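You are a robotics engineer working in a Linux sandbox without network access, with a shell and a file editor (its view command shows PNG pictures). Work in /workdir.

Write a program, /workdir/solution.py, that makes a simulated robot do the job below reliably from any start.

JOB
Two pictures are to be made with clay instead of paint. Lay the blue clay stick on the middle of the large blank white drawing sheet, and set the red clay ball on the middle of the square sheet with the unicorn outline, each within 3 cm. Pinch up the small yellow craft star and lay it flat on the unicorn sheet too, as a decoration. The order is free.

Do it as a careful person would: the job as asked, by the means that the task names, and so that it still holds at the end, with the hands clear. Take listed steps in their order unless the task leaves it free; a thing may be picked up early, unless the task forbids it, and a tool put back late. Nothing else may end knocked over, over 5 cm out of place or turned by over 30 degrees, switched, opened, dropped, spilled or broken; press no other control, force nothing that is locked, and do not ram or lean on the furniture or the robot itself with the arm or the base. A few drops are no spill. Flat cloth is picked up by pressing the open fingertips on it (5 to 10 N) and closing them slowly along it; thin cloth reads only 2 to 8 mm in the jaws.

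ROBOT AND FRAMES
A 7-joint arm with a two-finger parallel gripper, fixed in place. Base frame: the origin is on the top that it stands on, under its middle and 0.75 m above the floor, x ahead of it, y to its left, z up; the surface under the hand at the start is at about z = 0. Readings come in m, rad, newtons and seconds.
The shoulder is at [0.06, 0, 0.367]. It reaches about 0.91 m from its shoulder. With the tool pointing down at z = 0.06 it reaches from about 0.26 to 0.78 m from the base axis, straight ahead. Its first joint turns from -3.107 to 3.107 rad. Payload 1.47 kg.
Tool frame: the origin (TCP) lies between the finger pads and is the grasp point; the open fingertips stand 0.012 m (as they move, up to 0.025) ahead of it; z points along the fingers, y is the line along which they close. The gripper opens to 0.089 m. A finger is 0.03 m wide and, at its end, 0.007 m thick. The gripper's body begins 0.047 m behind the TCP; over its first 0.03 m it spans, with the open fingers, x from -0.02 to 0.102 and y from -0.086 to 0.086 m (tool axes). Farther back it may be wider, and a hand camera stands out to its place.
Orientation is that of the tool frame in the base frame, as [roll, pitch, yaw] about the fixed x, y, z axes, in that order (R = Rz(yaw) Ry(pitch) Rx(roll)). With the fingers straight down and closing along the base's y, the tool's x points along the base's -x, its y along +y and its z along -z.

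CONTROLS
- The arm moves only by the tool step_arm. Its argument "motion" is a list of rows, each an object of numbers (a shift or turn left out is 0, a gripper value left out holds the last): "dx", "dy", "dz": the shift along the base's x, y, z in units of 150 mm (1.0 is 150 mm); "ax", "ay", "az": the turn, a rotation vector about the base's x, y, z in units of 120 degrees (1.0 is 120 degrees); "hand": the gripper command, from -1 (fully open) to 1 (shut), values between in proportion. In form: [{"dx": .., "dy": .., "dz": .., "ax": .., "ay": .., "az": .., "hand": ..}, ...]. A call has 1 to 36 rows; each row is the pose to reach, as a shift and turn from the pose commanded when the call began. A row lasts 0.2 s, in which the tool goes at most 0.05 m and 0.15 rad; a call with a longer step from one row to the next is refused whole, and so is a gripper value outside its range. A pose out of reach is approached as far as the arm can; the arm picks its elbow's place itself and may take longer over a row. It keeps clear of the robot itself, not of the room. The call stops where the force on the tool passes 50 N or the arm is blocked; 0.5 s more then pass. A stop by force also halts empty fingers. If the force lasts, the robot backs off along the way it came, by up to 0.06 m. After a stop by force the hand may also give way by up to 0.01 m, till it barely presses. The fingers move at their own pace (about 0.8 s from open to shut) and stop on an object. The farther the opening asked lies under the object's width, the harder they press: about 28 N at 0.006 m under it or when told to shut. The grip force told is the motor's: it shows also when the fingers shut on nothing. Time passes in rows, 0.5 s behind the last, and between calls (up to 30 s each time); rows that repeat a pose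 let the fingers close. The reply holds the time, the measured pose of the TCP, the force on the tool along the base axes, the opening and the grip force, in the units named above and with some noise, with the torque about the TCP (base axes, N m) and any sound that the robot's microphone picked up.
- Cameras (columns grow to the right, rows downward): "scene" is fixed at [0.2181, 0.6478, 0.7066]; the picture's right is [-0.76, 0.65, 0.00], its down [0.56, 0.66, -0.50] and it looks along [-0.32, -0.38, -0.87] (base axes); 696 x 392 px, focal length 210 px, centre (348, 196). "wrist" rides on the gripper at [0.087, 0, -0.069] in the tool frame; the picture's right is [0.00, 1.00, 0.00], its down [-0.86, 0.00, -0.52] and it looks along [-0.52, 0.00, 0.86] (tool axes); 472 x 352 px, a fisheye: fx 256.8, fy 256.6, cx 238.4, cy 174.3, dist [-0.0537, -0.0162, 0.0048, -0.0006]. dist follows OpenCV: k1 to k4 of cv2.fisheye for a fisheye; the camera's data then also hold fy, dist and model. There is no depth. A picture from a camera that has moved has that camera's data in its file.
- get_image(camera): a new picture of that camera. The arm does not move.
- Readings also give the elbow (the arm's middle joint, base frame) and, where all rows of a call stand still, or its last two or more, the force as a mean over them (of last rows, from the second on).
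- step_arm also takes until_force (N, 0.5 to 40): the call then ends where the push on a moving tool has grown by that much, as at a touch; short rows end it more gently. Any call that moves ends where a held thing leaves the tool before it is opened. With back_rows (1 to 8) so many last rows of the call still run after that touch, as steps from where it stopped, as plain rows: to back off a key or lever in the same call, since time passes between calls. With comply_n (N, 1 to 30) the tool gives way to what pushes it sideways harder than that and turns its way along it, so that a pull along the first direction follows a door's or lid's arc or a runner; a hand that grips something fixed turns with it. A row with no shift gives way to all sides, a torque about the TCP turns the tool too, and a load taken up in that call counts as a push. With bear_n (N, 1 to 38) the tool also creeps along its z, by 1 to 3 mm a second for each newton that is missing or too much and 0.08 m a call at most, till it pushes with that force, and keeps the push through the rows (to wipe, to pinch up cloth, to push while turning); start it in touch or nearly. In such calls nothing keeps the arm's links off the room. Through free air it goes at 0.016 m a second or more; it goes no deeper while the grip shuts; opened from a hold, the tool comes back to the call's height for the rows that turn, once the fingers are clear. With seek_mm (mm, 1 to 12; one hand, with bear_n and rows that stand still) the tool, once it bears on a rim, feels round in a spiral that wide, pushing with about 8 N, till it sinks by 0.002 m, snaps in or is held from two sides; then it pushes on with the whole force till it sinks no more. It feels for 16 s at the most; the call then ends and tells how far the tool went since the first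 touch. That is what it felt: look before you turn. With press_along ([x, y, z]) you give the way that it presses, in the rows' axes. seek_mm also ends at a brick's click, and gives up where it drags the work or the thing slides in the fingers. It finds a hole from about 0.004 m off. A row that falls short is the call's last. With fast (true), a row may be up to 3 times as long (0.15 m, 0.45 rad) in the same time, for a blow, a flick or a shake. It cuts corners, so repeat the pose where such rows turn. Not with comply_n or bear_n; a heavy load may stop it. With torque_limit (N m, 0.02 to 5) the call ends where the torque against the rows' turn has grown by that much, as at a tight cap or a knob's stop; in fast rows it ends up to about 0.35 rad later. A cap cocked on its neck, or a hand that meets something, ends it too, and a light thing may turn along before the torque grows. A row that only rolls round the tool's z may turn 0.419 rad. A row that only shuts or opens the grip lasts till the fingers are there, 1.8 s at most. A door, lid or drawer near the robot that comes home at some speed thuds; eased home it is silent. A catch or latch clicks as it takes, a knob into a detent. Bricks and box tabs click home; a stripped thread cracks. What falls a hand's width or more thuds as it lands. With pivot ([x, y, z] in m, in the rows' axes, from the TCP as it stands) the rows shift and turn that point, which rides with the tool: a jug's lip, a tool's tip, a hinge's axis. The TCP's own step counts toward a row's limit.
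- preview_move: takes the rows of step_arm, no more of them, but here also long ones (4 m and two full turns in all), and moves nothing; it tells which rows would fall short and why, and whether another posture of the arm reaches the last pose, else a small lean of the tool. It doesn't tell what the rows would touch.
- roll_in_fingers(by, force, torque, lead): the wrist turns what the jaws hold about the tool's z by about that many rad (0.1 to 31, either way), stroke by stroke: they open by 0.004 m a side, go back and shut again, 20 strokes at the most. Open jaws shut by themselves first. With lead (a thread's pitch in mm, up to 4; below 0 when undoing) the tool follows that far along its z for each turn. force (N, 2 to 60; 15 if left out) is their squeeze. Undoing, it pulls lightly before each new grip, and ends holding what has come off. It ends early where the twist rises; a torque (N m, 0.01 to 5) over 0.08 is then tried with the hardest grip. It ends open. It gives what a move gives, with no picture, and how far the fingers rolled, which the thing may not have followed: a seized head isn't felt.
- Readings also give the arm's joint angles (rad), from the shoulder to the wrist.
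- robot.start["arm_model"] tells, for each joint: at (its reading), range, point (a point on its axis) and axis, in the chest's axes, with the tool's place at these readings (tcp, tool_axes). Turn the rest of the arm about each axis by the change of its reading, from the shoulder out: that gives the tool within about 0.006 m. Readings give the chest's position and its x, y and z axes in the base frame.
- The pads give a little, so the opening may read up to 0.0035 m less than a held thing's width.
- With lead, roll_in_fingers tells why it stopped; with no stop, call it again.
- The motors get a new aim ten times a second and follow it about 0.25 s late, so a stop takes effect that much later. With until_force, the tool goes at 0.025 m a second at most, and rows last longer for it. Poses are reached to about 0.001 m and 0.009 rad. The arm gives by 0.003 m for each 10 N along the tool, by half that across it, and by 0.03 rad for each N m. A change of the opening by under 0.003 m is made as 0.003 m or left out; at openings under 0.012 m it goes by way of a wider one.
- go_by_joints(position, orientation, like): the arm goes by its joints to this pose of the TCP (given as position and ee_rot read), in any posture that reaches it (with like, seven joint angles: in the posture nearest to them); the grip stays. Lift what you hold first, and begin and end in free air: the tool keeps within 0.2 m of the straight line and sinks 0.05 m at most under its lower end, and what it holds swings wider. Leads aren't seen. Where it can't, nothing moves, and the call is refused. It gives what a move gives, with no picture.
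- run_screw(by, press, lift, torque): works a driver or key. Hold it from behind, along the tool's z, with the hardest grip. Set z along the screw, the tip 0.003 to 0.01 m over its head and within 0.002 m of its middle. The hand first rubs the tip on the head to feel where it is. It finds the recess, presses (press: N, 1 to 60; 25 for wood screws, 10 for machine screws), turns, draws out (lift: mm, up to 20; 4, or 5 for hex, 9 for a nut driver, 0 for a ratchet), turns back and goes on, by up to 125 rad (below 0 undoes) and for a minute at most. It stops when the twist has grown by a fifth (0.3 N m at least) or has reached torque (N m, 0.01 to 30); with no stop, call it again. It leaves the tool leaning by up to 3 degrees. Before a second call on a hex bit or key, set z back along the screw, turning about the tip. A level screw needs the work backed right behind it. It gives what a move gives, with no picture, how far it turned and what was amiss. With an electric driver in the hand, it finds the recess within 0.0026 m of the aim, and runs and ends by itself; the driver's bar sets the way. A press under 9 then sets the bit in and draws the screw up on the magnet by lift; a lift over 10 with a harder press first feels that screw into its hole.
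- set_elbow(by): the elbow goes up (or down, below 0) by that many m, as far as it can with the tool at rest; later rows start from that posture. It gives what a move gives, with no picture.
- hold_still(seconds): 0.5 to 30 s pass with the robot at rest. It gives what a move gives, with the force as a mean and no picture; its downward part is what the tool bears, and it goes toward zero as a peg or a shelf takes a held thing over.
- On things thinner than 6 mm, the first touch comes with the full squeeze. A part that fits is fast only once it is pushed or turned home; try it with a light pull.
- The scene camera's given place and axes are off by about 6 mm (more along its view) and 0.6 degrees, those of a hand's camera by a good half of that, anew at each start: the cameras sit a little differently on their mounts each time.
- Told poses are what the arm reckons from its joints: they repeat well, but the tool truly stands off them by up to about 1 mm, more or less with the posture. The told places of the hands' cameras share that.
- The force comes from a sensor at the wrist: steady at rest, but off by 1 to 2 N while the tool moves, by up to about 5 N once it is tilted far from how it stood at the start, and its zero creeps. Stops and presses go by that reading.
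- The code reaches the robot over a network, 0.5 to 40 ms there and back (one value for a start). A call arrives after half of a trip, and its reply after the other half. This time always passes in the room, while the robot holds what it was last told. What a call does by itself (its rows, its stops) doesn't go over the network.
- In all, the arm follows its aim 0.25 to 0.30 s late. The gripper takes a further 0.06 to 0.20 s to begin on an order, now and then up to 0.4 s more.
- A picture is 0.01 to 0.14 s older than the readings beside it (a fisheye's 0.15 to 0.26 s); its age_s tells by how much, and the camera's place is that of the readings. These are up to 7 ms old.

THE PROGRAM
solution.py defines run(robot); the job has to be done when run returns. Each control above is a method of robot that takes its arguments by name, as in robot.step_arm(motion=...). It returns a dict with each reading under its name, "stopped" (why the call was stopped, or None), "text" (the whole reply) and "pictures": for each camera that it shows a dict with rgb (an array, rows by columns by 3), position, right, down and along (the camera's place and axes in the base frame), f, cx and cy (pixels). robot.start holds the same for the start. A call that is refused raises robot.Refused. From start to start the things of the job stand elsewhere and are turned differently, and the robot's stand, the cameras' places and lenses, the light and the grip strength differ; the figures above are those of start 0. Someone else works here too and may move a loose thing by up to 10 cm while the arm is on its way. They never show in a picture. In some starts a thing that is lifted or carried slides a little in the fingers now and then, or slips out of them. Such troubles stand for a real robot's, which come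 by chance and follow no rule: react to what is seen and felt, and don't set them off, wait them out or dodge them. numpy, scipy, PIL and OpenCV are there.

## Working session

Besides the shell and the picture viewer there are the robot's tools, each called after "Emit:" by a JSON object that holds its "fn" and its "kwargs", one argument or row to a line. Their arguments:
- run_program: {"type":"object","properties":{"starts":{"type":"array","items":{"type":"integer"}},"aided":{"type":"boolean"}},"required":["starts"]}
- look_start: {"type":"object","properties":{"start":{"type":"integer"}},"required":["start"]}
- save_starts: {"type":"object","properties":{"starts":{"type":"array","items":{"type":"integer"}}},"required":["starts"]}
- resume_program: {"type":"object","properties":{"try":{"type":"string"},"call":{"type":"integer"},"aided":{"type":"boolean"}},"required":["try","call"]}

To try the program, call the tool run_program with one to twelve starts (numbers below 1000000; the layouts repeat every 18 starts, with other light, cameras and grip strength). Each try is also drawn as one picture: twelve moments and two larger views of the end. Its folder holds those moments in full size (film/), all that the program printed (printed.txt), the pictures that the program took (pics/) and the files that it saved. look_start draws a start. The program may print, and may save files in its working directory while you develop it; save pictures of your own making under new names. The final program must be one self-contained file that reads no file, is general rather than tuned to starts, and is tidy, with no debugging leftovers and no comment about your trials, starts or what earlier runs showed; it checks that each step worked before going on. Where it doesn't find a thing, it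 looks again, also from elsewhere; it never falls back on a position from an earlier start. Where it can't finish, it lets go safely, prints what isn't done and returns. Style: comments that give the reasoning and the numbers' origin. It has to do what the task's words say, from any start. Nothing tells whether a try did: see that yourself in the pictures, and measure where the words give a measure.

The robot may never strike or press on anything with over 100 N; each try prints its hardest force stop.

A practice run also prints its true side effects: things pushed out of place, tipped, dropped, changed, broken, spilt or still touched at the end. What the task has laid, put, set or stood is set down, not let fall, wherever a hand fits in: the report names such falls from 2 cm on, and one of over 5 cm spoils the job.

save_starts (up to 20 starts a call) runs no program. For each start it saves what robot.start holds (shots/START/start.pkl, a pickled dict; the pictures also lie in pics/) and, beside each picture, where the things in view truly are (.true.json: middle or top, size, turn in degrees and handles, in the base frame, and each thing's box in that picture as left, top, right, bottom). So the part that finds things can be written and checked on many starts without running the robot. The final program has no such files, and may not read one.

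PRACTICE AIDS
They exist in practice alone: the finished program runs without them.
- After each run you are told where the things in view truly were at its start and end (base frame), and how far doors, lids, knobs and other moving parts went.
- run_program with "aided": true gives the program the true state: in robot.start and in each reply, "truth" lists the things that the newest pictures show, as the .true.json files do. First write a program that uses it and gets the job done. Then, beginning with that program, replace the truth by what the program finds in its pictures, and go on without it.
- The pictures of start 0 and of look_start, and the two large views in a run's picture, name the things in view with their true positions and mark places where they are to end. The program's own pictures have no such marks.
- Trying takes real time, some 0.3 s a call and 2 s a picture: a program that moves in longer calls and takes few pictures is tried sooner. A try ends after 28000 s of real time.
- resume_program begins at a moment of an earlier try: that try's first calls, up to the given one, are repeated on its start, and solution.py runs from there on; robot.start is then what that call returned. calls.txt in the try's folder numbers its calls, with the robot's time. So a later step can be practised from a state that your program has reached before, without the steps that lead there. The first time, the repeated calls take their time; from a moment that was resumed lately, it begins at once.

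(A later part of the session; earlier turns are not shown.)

```bash
cd /workdir && sed -n 330,640p main.py
```

```text
        step = peak * 0.010 / self.cell   # these filters spread a step over 10 mm
        return cv2.blur(np.clip(step / 0.02, -1, 1), (1, self.cells(length - 0.02) | 1),
                        borderType=cv2.BORDER_CONSTANT)

    def fit(self, paper, count, apart):
        """The best few places for this paper, at least `apart` from each other."""
        size = self.seen.shape[0]
        known = self.plain / (self.plain + 0.1)
        slope = self.slope / (self.plain[..., None] + 0.1)
        inked = grow(self.share(self.ink) > 0.3, self.cells(0.005)).astype(np.float32)
        unfit = self.share(self.clutter) + 0.5 * (1 - self.share(self.seen))
        long, short = paper.size
        inner = (self.cells(long - 0.03) | 1, self.cells(short - 0.03) | 1)
        best = np.full((size, size, 6), -9.0, np.float32)   # score, angle, four sides

        for angle in np.radians(np.arange(0, 90 if long == short else 180, 2)):
            matrix = cv2.getRotationMatrix2D((size // 2, size // 2), np.degrees(angle), 1)

            def turned(image):
                return cv2.warpAffine(image.astype(np.float32), matrix, (size, size))

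            ends = self.edge_strength(turned(slope @ unit(angle)), turned(known), short)
            flanks = self.edge_strength(turned(slope @ unit(angle + np.pi / 2)).T, turned(known).T, long).T
            a, b = self.cells(long / 2), self.cells(short / 2)
            sides = np.dstack([np.roll(ends, a, 1), -np.roll(ends, -a, 1),
                               np.roll(flanks, b, 0), -np.roll(flanks, -b, 0)])
            # The root makes four faint sides worth more than two strong ones.
            score = (np.sign(sides) * (np.sqrt(np.abs(sides) + 0.04) - 0.2)).sum(2)
            # The things of the job may cover some 6 % of a sheet, a printed
            # outline with its margin 20 % or more.
            score -= 8 * np.maximum(cv2.blur(turned(unfit), inner) - 0.06, 0)
            ink = cv2.blur(turned(inked), inner)
            score -= 10 * np.maximum(0.15 - ink if paper.printed else ink - 0.02, 0)

            def back(image, outside):
                return cv2.warpAffine(image, matrix, (size, size), borderValue=outside,
                                      flags=cv2.WARP_INVERSE_MAP | cv2.INTER_NEAREST)

            here = np.dstack([back(score, -9), np.full_like(score, angle), back(sides, 0)])
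            better = here[..., 0] > best[..., 0]
            best[better] = here[better]

        sheets = []
        for _ in range(count):
            cell = np.unravel_index(np.argmax(best[..., 0]), (size, size))
            xy = self.points[cell][:2]
            sheets.append(Sheet(xy, float(best[cell][1]), paper.size, best[cell][2:].copy(), float(best[cell][0])))
            best[np.linalg.norm(self.points[..., :2] - xy, axis=2) < apart, 0] = -9
        return sheets

    def has_figure(self, sheet):
        """Whether the print on this square encloses a body over 2 cm thick, as
        the unicorn's outline does and the rainbow's open arcs do not."""
        on_sheet = inset(self.points[..., :2], sheet) > 0.005
        ink = self.share(self.ink) > 0.25
        # A thing that lies on the line closes it as well.
        fence = grow((ink | (self.share(self.clutter) > 0.3)) & on_sheet, self.cells(0.004))
        body = ndimage.binary_fill_holes(fence) & ~grow(ink, self.cells(0.004))
        return bool(shrink(body, self.cells(0.010)).any())


# -------------------------------------------------------------------- the arm

def tool_rotation(yaw, tilt=0.0, roll=0.0):
    """Fingers down, the camera's side towards yaw; tilt swings the tips that way."""
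    return Rotation.from_euler("xyz", [np.pi + roll, -tilt, yaw])


def corner_ahead(tilt):
    """How far the fingertips' corner away from the camera is ahead of the TCP,
    over the ground. At a steep tilt, only this corner reaches the table."""
    return TIP_AHEAD * np.sin(tilt) - FINGER_WIDTH / 2 * np.cos(tilt)


class Arm:
    """Moves in terms of (x, y, z, yaw, tilt, roll); the roll is always led back
    to 0, which keeps the fingertips level. The yaw is kept near the bearing of
    the place: the camera is then on the far side, away from the robot's stand,
    and the last joint near the middle of its range."""

    def __init__(self, robot):
        self.robot = robot
        self.reading = robot.start
        self.aim = self.measured()
        self.tilt = 0.0

    @property
    def position(self):
        return np.array(self.reading["position"], float)

    @property
    def rotation(self):
        return Rotation.from_euler("xyz", self.reading["ee_rot"])

    def measured(self):
        roll, pitch, yaw = self.reading["ee_rot"]
        return np.array([*self.position, yaw, -pitch, wrap(roll - np.pi)])

    @staticmethod
    def hand(opening):
        return float(np.clip(1 - 2 * opening / FULL_OPEN, -1, 1))

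    def move(self, xy=None, z=None, yaw=None, tilt=None, opening=None, pace=0.04, until_force=None):
        """Go there at up to `pace` m a row, in an arc around the robot's stand;
        what is left out stays as it is. Returns whether the tool got there."""
        self.tilt = self.tilt if tilt is None else tilt
        goal = np.array([*(self.aim[:2] if xy is None else xy), self.aim[2] if z is None else z,
                         self.aim[3] if yaw is None else yaw, self.tilt, 0.0])
        a, b = (np.array([np.hypot(*p[:2]), bearing(p), p[2], wrap(p[3] - bearing(p)), *p[4:]])
                for p in (self.aim, goal))
        d = b - a
        length = np.linalg.norm([d[0], d[1] * max(a[0], b[0]), d[2]])
        turn = np.hypot(d[1] + d[3], d[4]) + abs(d[5])
        even = max(length / pace, turn / 0.13, 1e-6)   # a row may turn 0.15 rad
        if until_force is None:
            # Ease in and out; the peak of this profile is 1.5 times its mean.
            t = np.linspace(0, 1, int(np.ceil(1.5 * even)) + 1)[1:]
            shares = [*(t * t * (3 - 2 * t)), 1.0]
        else:
            shares = np.linspace(0, 1, int(np.ceil(even)) + 1)[1:]
        poses = [np.array([*(r * unit(phi)), h, phi + twist, *lean])
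                 for r, phi, h, twist, *lean in (a + s * d for s in shares)]
        for first in range(0, len(poses), 36):
            if not self.follow(poses[first:first + 36], opening, until_force):
                return False
        return True

    def follow(self, poses, opening, until_force):
        rows = []
        for pose in poses:
            turn = (tool_rotation(*pose[3:]) * tool_rotation(*self.aim[3:]).inv()).as_rotvec()
            values = [*((pose[:3] - self.aim[:3]) / 0.150), *(turn / np.radians(120))]
            rows.append(dict(zip(("dx", "dy", "dz", "ax", "ay", "az"), map(float, values))))
            if opening is not None:
                rows[-1]["hand"] = self.hand(opening)
        guard = {} if until_force is None else {"until_force": until_force}
        self.reading = self.robot.step_arm(motion=rows, **guard)
        if self.reading["stopped"] and "as much as was asked" not in self.reading["stopped"]: print("DEBUG stop", self.reading["t"], self.reading["stopped"][:45], self.position)
        # Rows count from the commanded pose. That is the last aim, unless the
        # call was cut short or the tool is farther off than it may be.
        off = np.linalg.norm(self.position - poses[-1][:3])
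        askew = (self.rotation * tool_rotation(*poses[-1][3:]).inv()).magnitude()
        exact = not self.reading["stopped"] and off < 0.002 and askew < 0.02
        self.aim = poses[-1] if exact else self.measured()
        return off < 0.005 and askew < 0.08

    def travel(self, xy, z, yaw, tilt=0.0, opening=None):
        """With an empty hand: rise before a long way, and come down at its end."""
        if distance(xy, self.aim) > 0.08:
            if self.aim[2] < SAFE_Z - 0.01:
                self.move(z=SAFE_Z)
            if z < SAFE_Z:
                self.move(xy, SAFE_Z, yaw, tilt, opening)
        return self.move(xy, z, yaw, tilt, opening)

    def untwist(self):
        """With an empty hand: if the arm is wound up, go back to elbow up and
        a straight wrist, from where every yaw within 100 degrees is at hand."""
        q = self.reading["joint angles"]
        if abs(q[2]) < 1.2 and abs(q[4]) < 1.2 and abs(q[6]) < 2.2:
            return
        self.move(z=max(self.aim[2], SWEEP_Z + 0.04))   # the joint move may sag 5 cm
        phi = bearing(self.aim)
        try:
            self.reading = self.robot.go_by_joints(
                position=[*map(float, 0.48 * unit(phi)), float(self.aim[2])],
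                orientation=[float(a) for a in tool_rotation(phi).as_euler("xyz")],
                like=[float(phi), 0.0, 0.0, 2.2, 0.0, 1.0, 0.0])
        except self.robot.Refused:
            # Unwind the last joint by rolling: it counts clockwise from above.
            start = self.aim.copy()
            for part in (0.5, 1.0):
                turns = np.linspace(part - 0.5, part, 15)[1:] * q[6]
                self.follow([start + [0, 0, 0, t, 0, 0] for t in turns], None, None)
        self.aim, self.tilt = self.measured(), 0.0

    def grip(self, *openings):
        self.reading = self.robot.step_arm(motion=[{"hand": self.hand(w)} for w in openings])

    def pause(self, seconds):
        self.reading = self.robot.hold_still(seconds=seconds)

    def touch_down(self):
        """Sink till the fingertips, or what they hold, meet something. Returns
        whether that is the table. 2 N is about the sensor's error in motion,
        so a stop in mid-air is tried once more."""
        table = TIP_AHEAD * np.cos(self.tilt) + FINGER_WIDTH / 2 * abs(np.sin(self.tilt))
        for _ in range(2):
            self.move(z=table - 0.005, pace=0.003, until_force=2.0)
            if self.position[2] < table + 0.003:
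                return True
        return False


# -------------------------------------------------------------------- the job

class Job:
    def __init__(self, robot):
        self.robot = robot
        self.arm = Arm(robot)
        self.mount_errors = []
        self.survey = []       # the views of the latest sweep
        self.last_seen = {}    # thing or paper: where it was last
        self.sheets = {}       # paper: its latest fit
        self.laid = set()      # things that the hand itself has brought
        self.done = set()      # things that the latest look found in place
        self.tries = Counter()
        self.bench = None      # bare table for turning the star over
        self.loaded = False

    # ---- looking

    def look(self):
        picture = self.robot.get_image(camera="wrist")["pictures"]["wrist"]
        known = self.mount_errors or [np.zeros(3)]
        view = View(picture, np.median(known, axis=0))
        if self.arm.reading["grip_width"] > FULL_OPEN - 0.001:
            error = view.mount_error(self.arm.position, self.arm.rotation.as_matrix())
            if error is not None:
                self.mount_errors.append(error)
                view.origin = view.told + np.median(self.mount_errors, axis=0) @ view.axes
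        return view

    def look_over(self, xy, z, twist):
        """The camera looks back at the fingers, so the hand stands 3 cm beyond."""
        yaw = bearing(xy) + twist
        self.arm.travel(xy + 0.03 * unit(yaw), z, yaw, opening=FULL_OPEN)
        return self.look()

    def sweep(self, radius, bearings):
        """Views from high up; the tilt lets them reach to the arm's limit."""
        self.arm.untwist()
        if self.arm.aim[2] < SWEEP_Z - 0.01:
            self.arm.move(z=SWEEP_Z)
        places = np.radians(bearings)
        if abs(places[-1] - bearing(self.arm.aim)) < abs(places[0] - bearing(self.arm.aim)):
            places = places[::-1]
        self.survey = []
        for phi in places:
            self.arm.move(radius * unit(phi), SWEEP_Z, phi, tilt=0.3, opening=FULL_OPEN)
            self.survey.append(self.look())

    def leads(self, target):
        """Places worth a close look: where the target was last, what the
        latest sweep suggests, then what new sweeps suggest."""
        if target in self.last_seen:
            yield self.last_seen[target]
        for sweep in (None,) * bool(self.survey) + SWEEPS:
            if sweep:
                self.sweep(*sweep)
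            if isinstance(target, Paper):
                plan = Plan((0, 0), REACH[1] + 0.15, 0.004)
                for view in self.survey:
                    plan.add(view)
                # Burnt-out views leave only a blank space to go by: score 0.
                places = [s.xy for s in plan.fit(target, 5, 0.12) if s.score > -0.2]
            else:
                seen = [s for view in self.survey for s in view.sightings(target)]
                places = [s.xy for s in sorted(seen, key=lambda s: s.misfit)]
            tried = []
            for xy in filter(in_reach, places):
                if len(tried) < 3 and all(distance(xy, other) > 0.05 for other in tried):
                    tried.append(xy)
                    yield xy

    def spot(self, view, thing, near):
        """The thing in this view, no farther from `near` than a nudge or a roll takes it."""
        seen = [s for s in view.sightings(thing) if distance(s.xy, near) < 0.2]
        if not seen:
            return None
        best = min(seen, key=lambda s: s.misfit + distance(s.xy, near) / 0.1)
        self.last_seen[thing] = best.xy
        return best

    def find_thing(self, thing):
        for xy in self.leads(thing):
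            for twist in (0.0, 1.2, -1.2):
                sighting = self.spot(self.look_over(xy, SAFE_Z, twist), thing, xy)
                if sighting:
                    return sighting
        return None

    def look_near(self, thing, xy, z, yaw):
        self.arm.travel(xy, z, yaw, opening=AJAR)
        view = self.look()
        return view, self.spot(view, thing, xy) or view.sighting_at(thing, xy)

    def find_sheet(self, paper):
        for xy in self.leads(paper):
            sheet, views = self.inspect(paper, xy)
            if sheet:
                self.last_seen[paper], self.sheets[paper] = sheet.xy, sheet
                return sheet, views
        return None, []

    def inspect(self, paper, xy):
        """Add views from round about till all four edges show and no other
        place comes close. Lower views hold more white, so the camera exposes
        them less, and the hand's shadow helps against burning out too."""
        self.arm.untwist()
        plan, views = Plan(xy, 0.34, 0.002), []
        for z, twist in ((SHEET_Z, 0.7), (SHEET_Z, -0.7), (0.10, -1.4), (0.10, 0.0),
                         (0.10, 1.4), (0.10, 0.7), (0.10, -0.7), (0.12, 0.0)):
            views.append(self.look_over(xy, z, twist))
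            plan.add(views[-1])
            if len(views) < 2:
                continue
            sheet, rival = plan.fit(paper, 2, 0.025)
            lead = sheet.score - rival.score
            if sheet.score < 0 or not in_reach(sheet.xy):
                return None, views
```

```bash
cd /workdir && sed -n 640,1000p main.py
```

```text
                return None, views
            if paper.printed and not plan.has_figure(sheet):
                if len(views) > 2:
                    return None, views
                continue
            if sheet.sides.min() > 0.15 and lead > 0.3:
                return sheet, views
            xy = sheet.xy
        # Three clear sides also fix a sheet of known size.
        return (sheet if np.sort(sheet.sides)[1] > 0.15 and lead > 0.15 else None), views

    # ---- picking up

    def on_paper(self, points, margin=0.0):
        return np.any([inset(points, sheet) > -margin for sheet in self.sheets.values()], axis=0)

    def grasp_yaw(self, view, thing, sighting):
        """The stick is taken across its width, the star with two points on
        one pad and one on the other, the ball any way. Of these yaws, take
        one with free ground under the fingers and little twist in the wrist.
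        For the thin star, a sheet under a finger is in the way too."""
        ahead = bearing(sighting.xy)
        step, first = {STICK: (np.pi, sighting.angle),
                       STAR: (np.pi / 5, sighting.angle + np.pi / 2),
                       BALL: (np.pi / 12, ahead)}[thing]
        twists = wrap(first - ahead + np.arange(0, 2 * np.pi - 1e-6, step))

        def cost(twist):
            ground = strips(sighting.xy, ahead + twist, (-0.020, 0.020), (AJAR / 2, AJAR / 2 + 0.018))
            paper = 0 if thing.clay else np.mean(self.on_paper(ground))
            return 20 * view.crowding(ground) + 10 * paper + abs(twist)

        return ahead + min(twists[np.abs(twists) < 1.75], key=cost)

    def straddle(self, thing, sighting):
        """Bring the fingertips to the table on both sides of the thing, looking
        at each stage, since it may be moved meanwhile. Returns the last
        sighting, or None if the thing has to be found anew."""
        arm = self.arm
        yaw, z = bearing(sighting.xy), HOVER_Z
        for _ in range(8):
            if not in_reach(sighting.xy):
                return None
            aimed = sighting.xy
            view, sighting = self.look_near(thing, aimed, z, yaw)
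            if sighting is None:
                return None
            shift = distance(sighting.xy, aimed)
            if z == LOW_Z and shift < 0.004:
                break
            # Come low only over a thing that has stayed where it was.
            z = LOW_Z if shift < 0.015 else HOVER_Z
            yaw = self.grasp_yaw(view, thing, sighting)
        else:
            return None
        arm.move(sighting.xy, TIP_AHEAD + 0.022)
        return self.look().sighting_at(thing, arm.position) if arm.touch_down() else None

    def close_on_clay(self, thing, sighting):
        """Asked for 1 mm less than a thing's width, the jaws press with 20 N and
        flatten clay. So feel for the width in 0.5 mm steps till they press
        with 1.2 N, some six times the stick's weight. Each step goes by way of
        a wider opening, as the jaws make no change under 3 mm."""
        self.arm.move(z=self.arm.position[2] + 0.0015)   # the tips come out as they close
        width = np.ptp(sighting.outline @ unit(self.arm.aim[3] + np.pi / 2))
        for opening in np.arange(max(width, thing.width) + 0.0015, 0.4 * thing.width, -0.0005):
            self.arm.grip(opening + 0.004, opening)
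            if self.arm.reading["grip_force"] > 1.0:
                self.arm.pause(1.0)   # clay yields a little at first
                if self.arm.reading["grip_force"] > 1.2:
                    return True
        return False

    def close_on_star(self):
        """Its points are only about 1 mm thick, so the tips stay on the ground.
        The pinch is light, as a firm one rides up their slopes. Paper holds the
        tips off the points, so there they bear on it (1.8 mm more make 5 N).
        That tends to ruck the sheet, so such a try counts fivefold."""
        arm = self.arm
        if self.on_paper(arm.position[:2], FINGER_WIDTH / 2):
            self.tries[STAR] += 4
            arm.grip(0.032)
            arm.grip(0.027)
            arm.move(z=arm.position[2] - 0.0018, pace=0.003)
            arm.grip(STAR_PINCH)
        else:
            arm.grip(0.029, STAR_PINCH)
        print("DEBUG star", self.arm.reading["grip_width"], self.arm.reading["grip_force"], self.arm.reading["force"])
        return arm.reading["grip_force"] > 0.6

    def holds(self, thing):
        """The grip force tells, but a light one may fade: then look."""
        arm = self.arm
        return arm.reading["grip_force"] > 0.8 or self.look().shows_between_pads(thing, arm.position, arm.rotation)

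    # ---- setting down

    def release(self):
        """Open with the hand down, then rise straight up."""
        self.arm.move(z=self.arm.position[2] + 0.001)   # tips that press would drag the paper
        self.arm.grip(AJAR)
        self.loaded = False
        self.arm.move(z=HOVER_Z, pace=0.02)

    def goal(self, thing, sighting, sheet):
        """The sheet's middle, or for the star the nearest free place beside it."""
        if thing is STAR:
            places = [sheet.xy + STAR_OUT * unit(sheet.angle + k * np.pi / 4) for k in range(8)]
            free = [p for p in places if distance(p, self.last_seen.get(BALL, (0, 0))) > 0.045]
            return min(free, key=lambda p: distance(p, sighting.xy))
        # If the star has come to lie near the middle, the clay gives way a little.
        off = sheet.xy - self.last_seen.get(STAR, (0, 0))
        return sheet.xy + np.clip(0.035 - np.hypot(*off), 0, CLAY_OFF - 0.005) * unit(bearing(off))

    def carry(self, thing, goal, twist, tilt=0.0):
        """Lift what the fingers hold, take it to the goal and set it down by
        touch. Returns whether it was held all the way."""
        arm = self.arm
        stages = [dict(z=LOW_Z, pace=0.005), dict(xy=goal, z=LOW_Z, yaw=bearing(goal) + twist, pace=0.015)]
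        for stage in stages + [dict(tilt=tilt)] * bool(tilt):
            # A thing that only shifts in the fingers may cut a move short.
            arrived = arm.move(**stage) or self.holds(thing) and arm.move(**stage)
            print("DEBUG carry", arrived, arm.reading["grip_width"], arm.reading["grip_force"])
            self.last_seen[thing] = arm.position[:2]
            if not self.holds(thing):
                print(f"The {thing.name} slipped out; looking for it.")
                if thing is STAR:   # if it lies well on the sheet, another pinch would only do harm
                    self.laid.add(STAR)
                self.loaded = False
                arm.move(z=HOVER_Z)
                return False
            if not arrived:
                print(f"The hand was held up with the {thing.name}; setting it down.")
                break
        laid = arm.touch_down() and arrived and self.holds(thing)
        self.release()
        return laid

    def bring(self, thing, sighting, sheet):
        """One try at taking the thing to its place. Returns whether it was set down."""
        arm = self.arm
        sighting = self.straddle(thing, sighting)
        if sighting is None:
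            print(f"The {thing.name} is not where the hand went; looking again.")
            arm.move(z=max(arm.aim[2], HOVER_Z), pace=0.02)
            return False
        self.loaded = True
        if not (self.close_on_clay(thing, sighting) if thing.clay else self.close_on_star()):
            print(f"No hold on the {thing.name}; trying again.")
            self.release()
            return False
        return self.carry(thing, self.goal(thing, sighting, sheet), wrap(arm.aim[3] - bearing(arm.aim)))

    # ---- a star that has fallen face down

    def find_bench(self, sheet):
        """The emptiest place 20 cm beside the sheet's middle, which is 5 cm
        clear of its corners, and off the other sheet."""
        arc = 0.20 / np.hypot(*sheet.xy)
        places = [r * unit(bearing(sheet.xy) + way * arc) for way in (-1, 1) for r in (0.48, 0.42, 0.54)]
        places = [p for p in places if not self.on_paper(p, 0.04)] or places

        def crowding(place):
            return self.look_over(place, SAFE_Z, 0.0).crowding(strips(place, 0.0, (-0.07, 0.07), (0, 0.07)))

        return min(places, key=crowding)

    def take_by_points(self, sighting, yaw, tilt):
        """Take the face-down star by the two points next to its raised one.
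        They are 5 mm off the ground, so the fingertips need not bear on it."""
        arm = self.arm
        _, again = self.look_near(STAR, sighting.xy, LOW_Z, yaw)
        if again is None or abs(wrap(again.raised - sighting.raised)) > 0.3:
            print("DEBUG disagree", again and (np.degrees([again.tilt, again.raised, sighting.raised]).round()))
            return False
        yaw += wrap(again.raised - sighting.raised)
        there = arm.move(again.xy - (corner_ahead(tilt) if tilt else 0) * unit(yaw), LOW_Z, yaw, tilt)
        if there and arm.touch_down():
            self.loaded = True
            arm.move(z=arm.position[2] + 0.001)
            arm.grip(0.029, STAR_PINCH)
            print("DEBUG points", tilt, arm.reading["grip_width"], arm.reading["grip_force"])
            if arm.reading["grip_force"] > 1.0:
                return True
        self.release()
        return False

    def turn_over(self, sighting, sheet):
        """Take the star with the hand leaning 65 degrees one way and stand it
        down leaning 25 the other way: so far the hand's body clears the table
        by 2.5 cm. The star is then past its balance and topples onto its flat
        face. Its points stick in paper, so it is first brought to bare table,
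        with its raised point towards the sheet, where there is room to lean."""
        if self.bench is None:
            self.bench = self.find_bench(sheet)
        away = np.copysign(np.pi / 2, wrap(bearing(self.bench) - bearing(sheet.xy)))
        ahead = bearing(sighting.xy)
        low = wrap(sighting.raised + np.pi - ahead)
        if distance(sighting.xy, self.bench) < 0.03 and abs(low - away) < 0.4:
            steep, shallow = np.radians([65, -25])
            if self.take_by_points(sighting, ahead + low, steep):
                self.carry(STAR, sighting.xy - corner_ahead(shallow) * unit(ahead + low), low, shallow)
        else:
            about = np.pi * (abs(low) > np.pi / 2)   # the hand may face either end of the star's axis
            if self.take_by_points(sighting, ahead + low + about, 0.0):
                self.carry(STAR, self.bench, wrap(away + about))

    # ---- the whole

    def in_place(self, thing, sighting, sheet):
        if thing not in self.laid:
            return False
        if thing is STAR:
            return inset(sighting.xy, sheet) > STAR.length / 2 and sighting.tilt < FLAT
        return distance(sighting.xy, sheet.xy) < CLAY_OFF

    def attend(self, paper, things):
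        """Look the sheet over and bring what is not in place. Returns whether
        there was nothing to do."""
        self.done -= set(things)
        sheet, views = self.find_sheet(paper)
        if sheet is None:
            print(f"The {paper.name} was not found.")
            return False
        for thing in things:
            for view in views:
                sighting = self.spot(view, thing, self.last_seen.get(thing, sheet.xy))
                if sighting and self.in_place(thing, sighting, sheet):
                    self.done.add(thing)
                elif sighting:
                    self.done.discard(thing)
        missing = [thing for thing in things if thing not in self.done and self.tries[thing] < TRIES]
        for thing in missing:
            self.deliver(thing, sheet)
        return not missing

    def deliver(self, thing, sheet):
        """Try till the thing is seen in place."""
        while self.tries[thing] < TRIES:
            self.tries[thing] += 1
            self.arm.untwist()
            sighting = self.find_thing(thing)
            if sighting is None:
                print(f"The {thing.name} was not found.")
                return
            if thing is STAR:   # its tilt shows only from near
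                _, sighting = self.look_near(STAR, sighting.xy, HOVER_Z, bearing(sighting.xy))
                if sighting is None:
                    continue
                print("DEBUG tilt", sighting.xy.round(3), np.degrees([sighting.tilt, sighting.raised]).round())
            if self.in_place(thing, sighting, sheet):
                return
            self.laid.discard(thing)
            if sighting.tilt >= FLAT:
                print(f"The {thing.name} lies face down; turning it over.")
                self.turn_over(sighting, sheet)
            elif self.bring(thing, sighting, sheet):
                self.laid.add(thing)

    def work(self):
        """A round with nothing to put right ends the work."""
        self.sweep(*SWEEPS[0])
        for _ in range(5):
            if all([self.attend(paper, things) for paper, things in JOB]):
                return

    def withdraw(self):
        if self.loaded:
            self.arm.touch_down()
            self.release()
        self.arm.move(z=max(self.arm.aim[2], SAFE_Z))


def run(robot):
    job = Job(robot)
    for step in (job.work, job.withdraw):
        try:
            step()
        except robot.Refused as refusal:
            print(f"The robot refused a call: {refusal}")
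    for paper, things in JOB:
        for thing in things:
            if thing in job.done:
                print(f"Done: the {thing.name} is on the {paper.name}.")
            else:
                print(f"Not done: the {thing.name} was not seen in place on the {paper.name}.")
```

```bash
cd /workdir && ls runs | tail -12; cat runs/028_start16/printed.txt; grep -n "" runs/028_start16/calls.txt | sed -n 50,100p | cut -c1-220
```

```text
026_start5
026_start6
026_start9
027_start6
028_start10
028_start11
028_start14
028_start15
028_start16
028_start17
028_start6
028_start9
DEBUG tilt [0.419 0.048] [ 1. 10.]
DEBUG star 0.0266 0.1 [0.1, -0.1, -0.1]
No hold on the yellow craft star; trying again.
DEBUG tilt [0.419 0.045] [1. 9.]
DEBUG star 0.0244 1.5 [0.1, 0.8, 2.6]
DEBUG tilt [0.369 0.261] [  1. -38.]
Done: the blue clay stick is on the drawing sheet.
Done: the yellow craft star is on the unicorn sheet.
Done: the red clay ball is on the unicorn sheet.
50:50 85.1 s step_arm
51:51 85.1 s get_image
52:52 87.1 s step_arm
53:53 87.2 s get_image
54:54 88.2 s step_arm
55:55 88.2 s get_image
56:56 89.8 s step_arm
57:57 89.9 s get_image
58:58 90.9 s step_arm
59:59 93.3 s step_arm
60:60 93.3 s get_image
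61:61 96.3 s step_arm
62:62 97.3 s step_arm
63:63 98.2 s step_arm
64:64 100.0 s step_arm
65:65 102.0 s step_arm
66:66 102.0 s get_image
67:67 104.1 s step_arm
68:68 104.1 s get_image
69:69 105.1 s step_arm
70:70 105.2 s get_image
71:71 106.8 s step_arm
72:72 106.8 s get_image
73:73 109.0 s step_arm
74:74 109.0 s get_image
75:75 110.3 s step_arm
76:76 110.3 s get_image
77:77 111.3 s step_arm
78:78 113.8 s step_arm
79:79 113.9 s get_image
80:80 115.3 s step_arm
81:81 117.9 s step_arm
82:82 123.3 s step_arm
83:83 126.0 s step_arm
84:84 127.0 s step_arm
85:85 128.4 s step_arm
86:86 130.2 s step_arm
87:87 132.0 s step_arm
88:88 132.0 s get_image
89:89 134.0 s step_arm
90:90 134.1 s get_image
91:91 135.9 s step_arm
92:92 138.1 s step_arm
93:93 138.1 s get_image
94:94 139.9 s step_arm
95:95 139.9 s get_image
96:96 141.2 s step_arm
97:97 141.2 s get_image
98:98 142.2 s step_arm
99:99 144.7 s step_arm
100:100 144.7 s get_image
```

```bash
cd /workdir && cat runs/028_start17/printed.txt; for d in runs/028_*; do echo $d; grep "DEBUG star" $d/printed.txt; done; ls runs/028_start17
```

```text
DEBUG tilt [0.549 0.022] [  2. -64.]
DEBUG star 0.0244 2.5 [1.0, -0.5, 2.1]
DEBUG stop 95.9 stopped in row 4: the held thing left the too [0.5494 0.0204 0.0328]
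The yellow craft star slipped out; looking for it.
DEBUG tilt [0.548 0.021] [2. 8.]
DEBUG star 0.0244 16.9 [-0.1, 0.3, 2.6]
DEBUG stop 111.4 stopped in row 3: the held thing left the too [0.5483 0.0205 0.0291]
The yellow craft star slipped out; looking for it.
DEBUG tilt [0.547 0.02 ] [   0. -136.]
DEBUG star 0.0244 2.1 [0.1, 0.2, 0.8]
DEBUG tilt [0.404 0.278] [  2. 113.]
Done: the blue clay stick is on the drawing sheet.
Done: the yellow craft star is on the unicorn sheet.
Done: the red clay ball is on the unicorn sheet.
runs/028_start10
DEBUG star 0.0245 2.1 [0.1, 0.3, 0.6]
runs/028_start11
DEBUG star 0.0244 3.9 [-0.2, 0.2, 3.0]
runs/028_start14
DEBUG star 0.0245 1.7 [0.2, -0.2, 1.1]
runs/028_start15
DEBUG star 0.0244 3.2 [-0.7, -0.1, 2.8]
runs/028_start16
DEBUG star 0.0266 0.1 [0.1, -0.1, -0.1]
DEBUG star 0.0244 1.5 [0.1, 0.8, 2.6]
runs/028_start17
DEBUG star 0.0244 2.5 [1.0, -0.5, 2.1]
DEBUG star 0.0244 16.9 [-0.1, 0.3, 2.6]
DEBUG star 0.0244 2.1 [0.1, 0.2, 0.8]
runs/028_start6
DEBUG star 0.0245 2.8 [-1.3, 1.1, 4.4]
runs/028_start9
DEBUG star 0.0245 3.0 [0.2, -0.1, 1.1]
calls.txt
film
film.png
pics
printed.txt
solution.py
```

```bash
cd /workdir && cp main.py main_v3_debug.py && grep -v 'DEBUG' main_v3_debug.py > main.py && python3 -m py_compile main.py && (python3 -m pyflakes main.py 2>/dev/null || true) && awk 'length>120' main.py && diff main_v3_debug.py main.py; cp main.py solution.py; grep -n -i -E "trial|start [0-9]|earlier|debug|open\(|truth|pickle" solution.py
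```

```text
467d466
<         if self.reading["stopped"] and "as much as was asked" not in self.reading["stopped"]: print("DEBUG stop", self.reading["t"], self.reading["stopped"][:45], self.position)
727d725
<         print("DEBUG star", self.arm.reading["grip_width"], self.arm.reading["grip_force"], self.arm.reading["force"])
762d759
<             print("DEBUG carry", arrived, arm.reading["grip_width"], arm.reading["grip_force"])
813d809
<             print("DEBUG disagree", again and (np.degrees([again.tilt, again.raised, sighting.raised]).round()))
821d816
<             print("DEBUG points", tilt, arm.reading["grip_width"], arm.reading["grip_force"])
889d883
<                 print("DEBUG tilt", sighting.xy.round(3), np.degrees([sighting.tilt, sighting.raised]).round())
```

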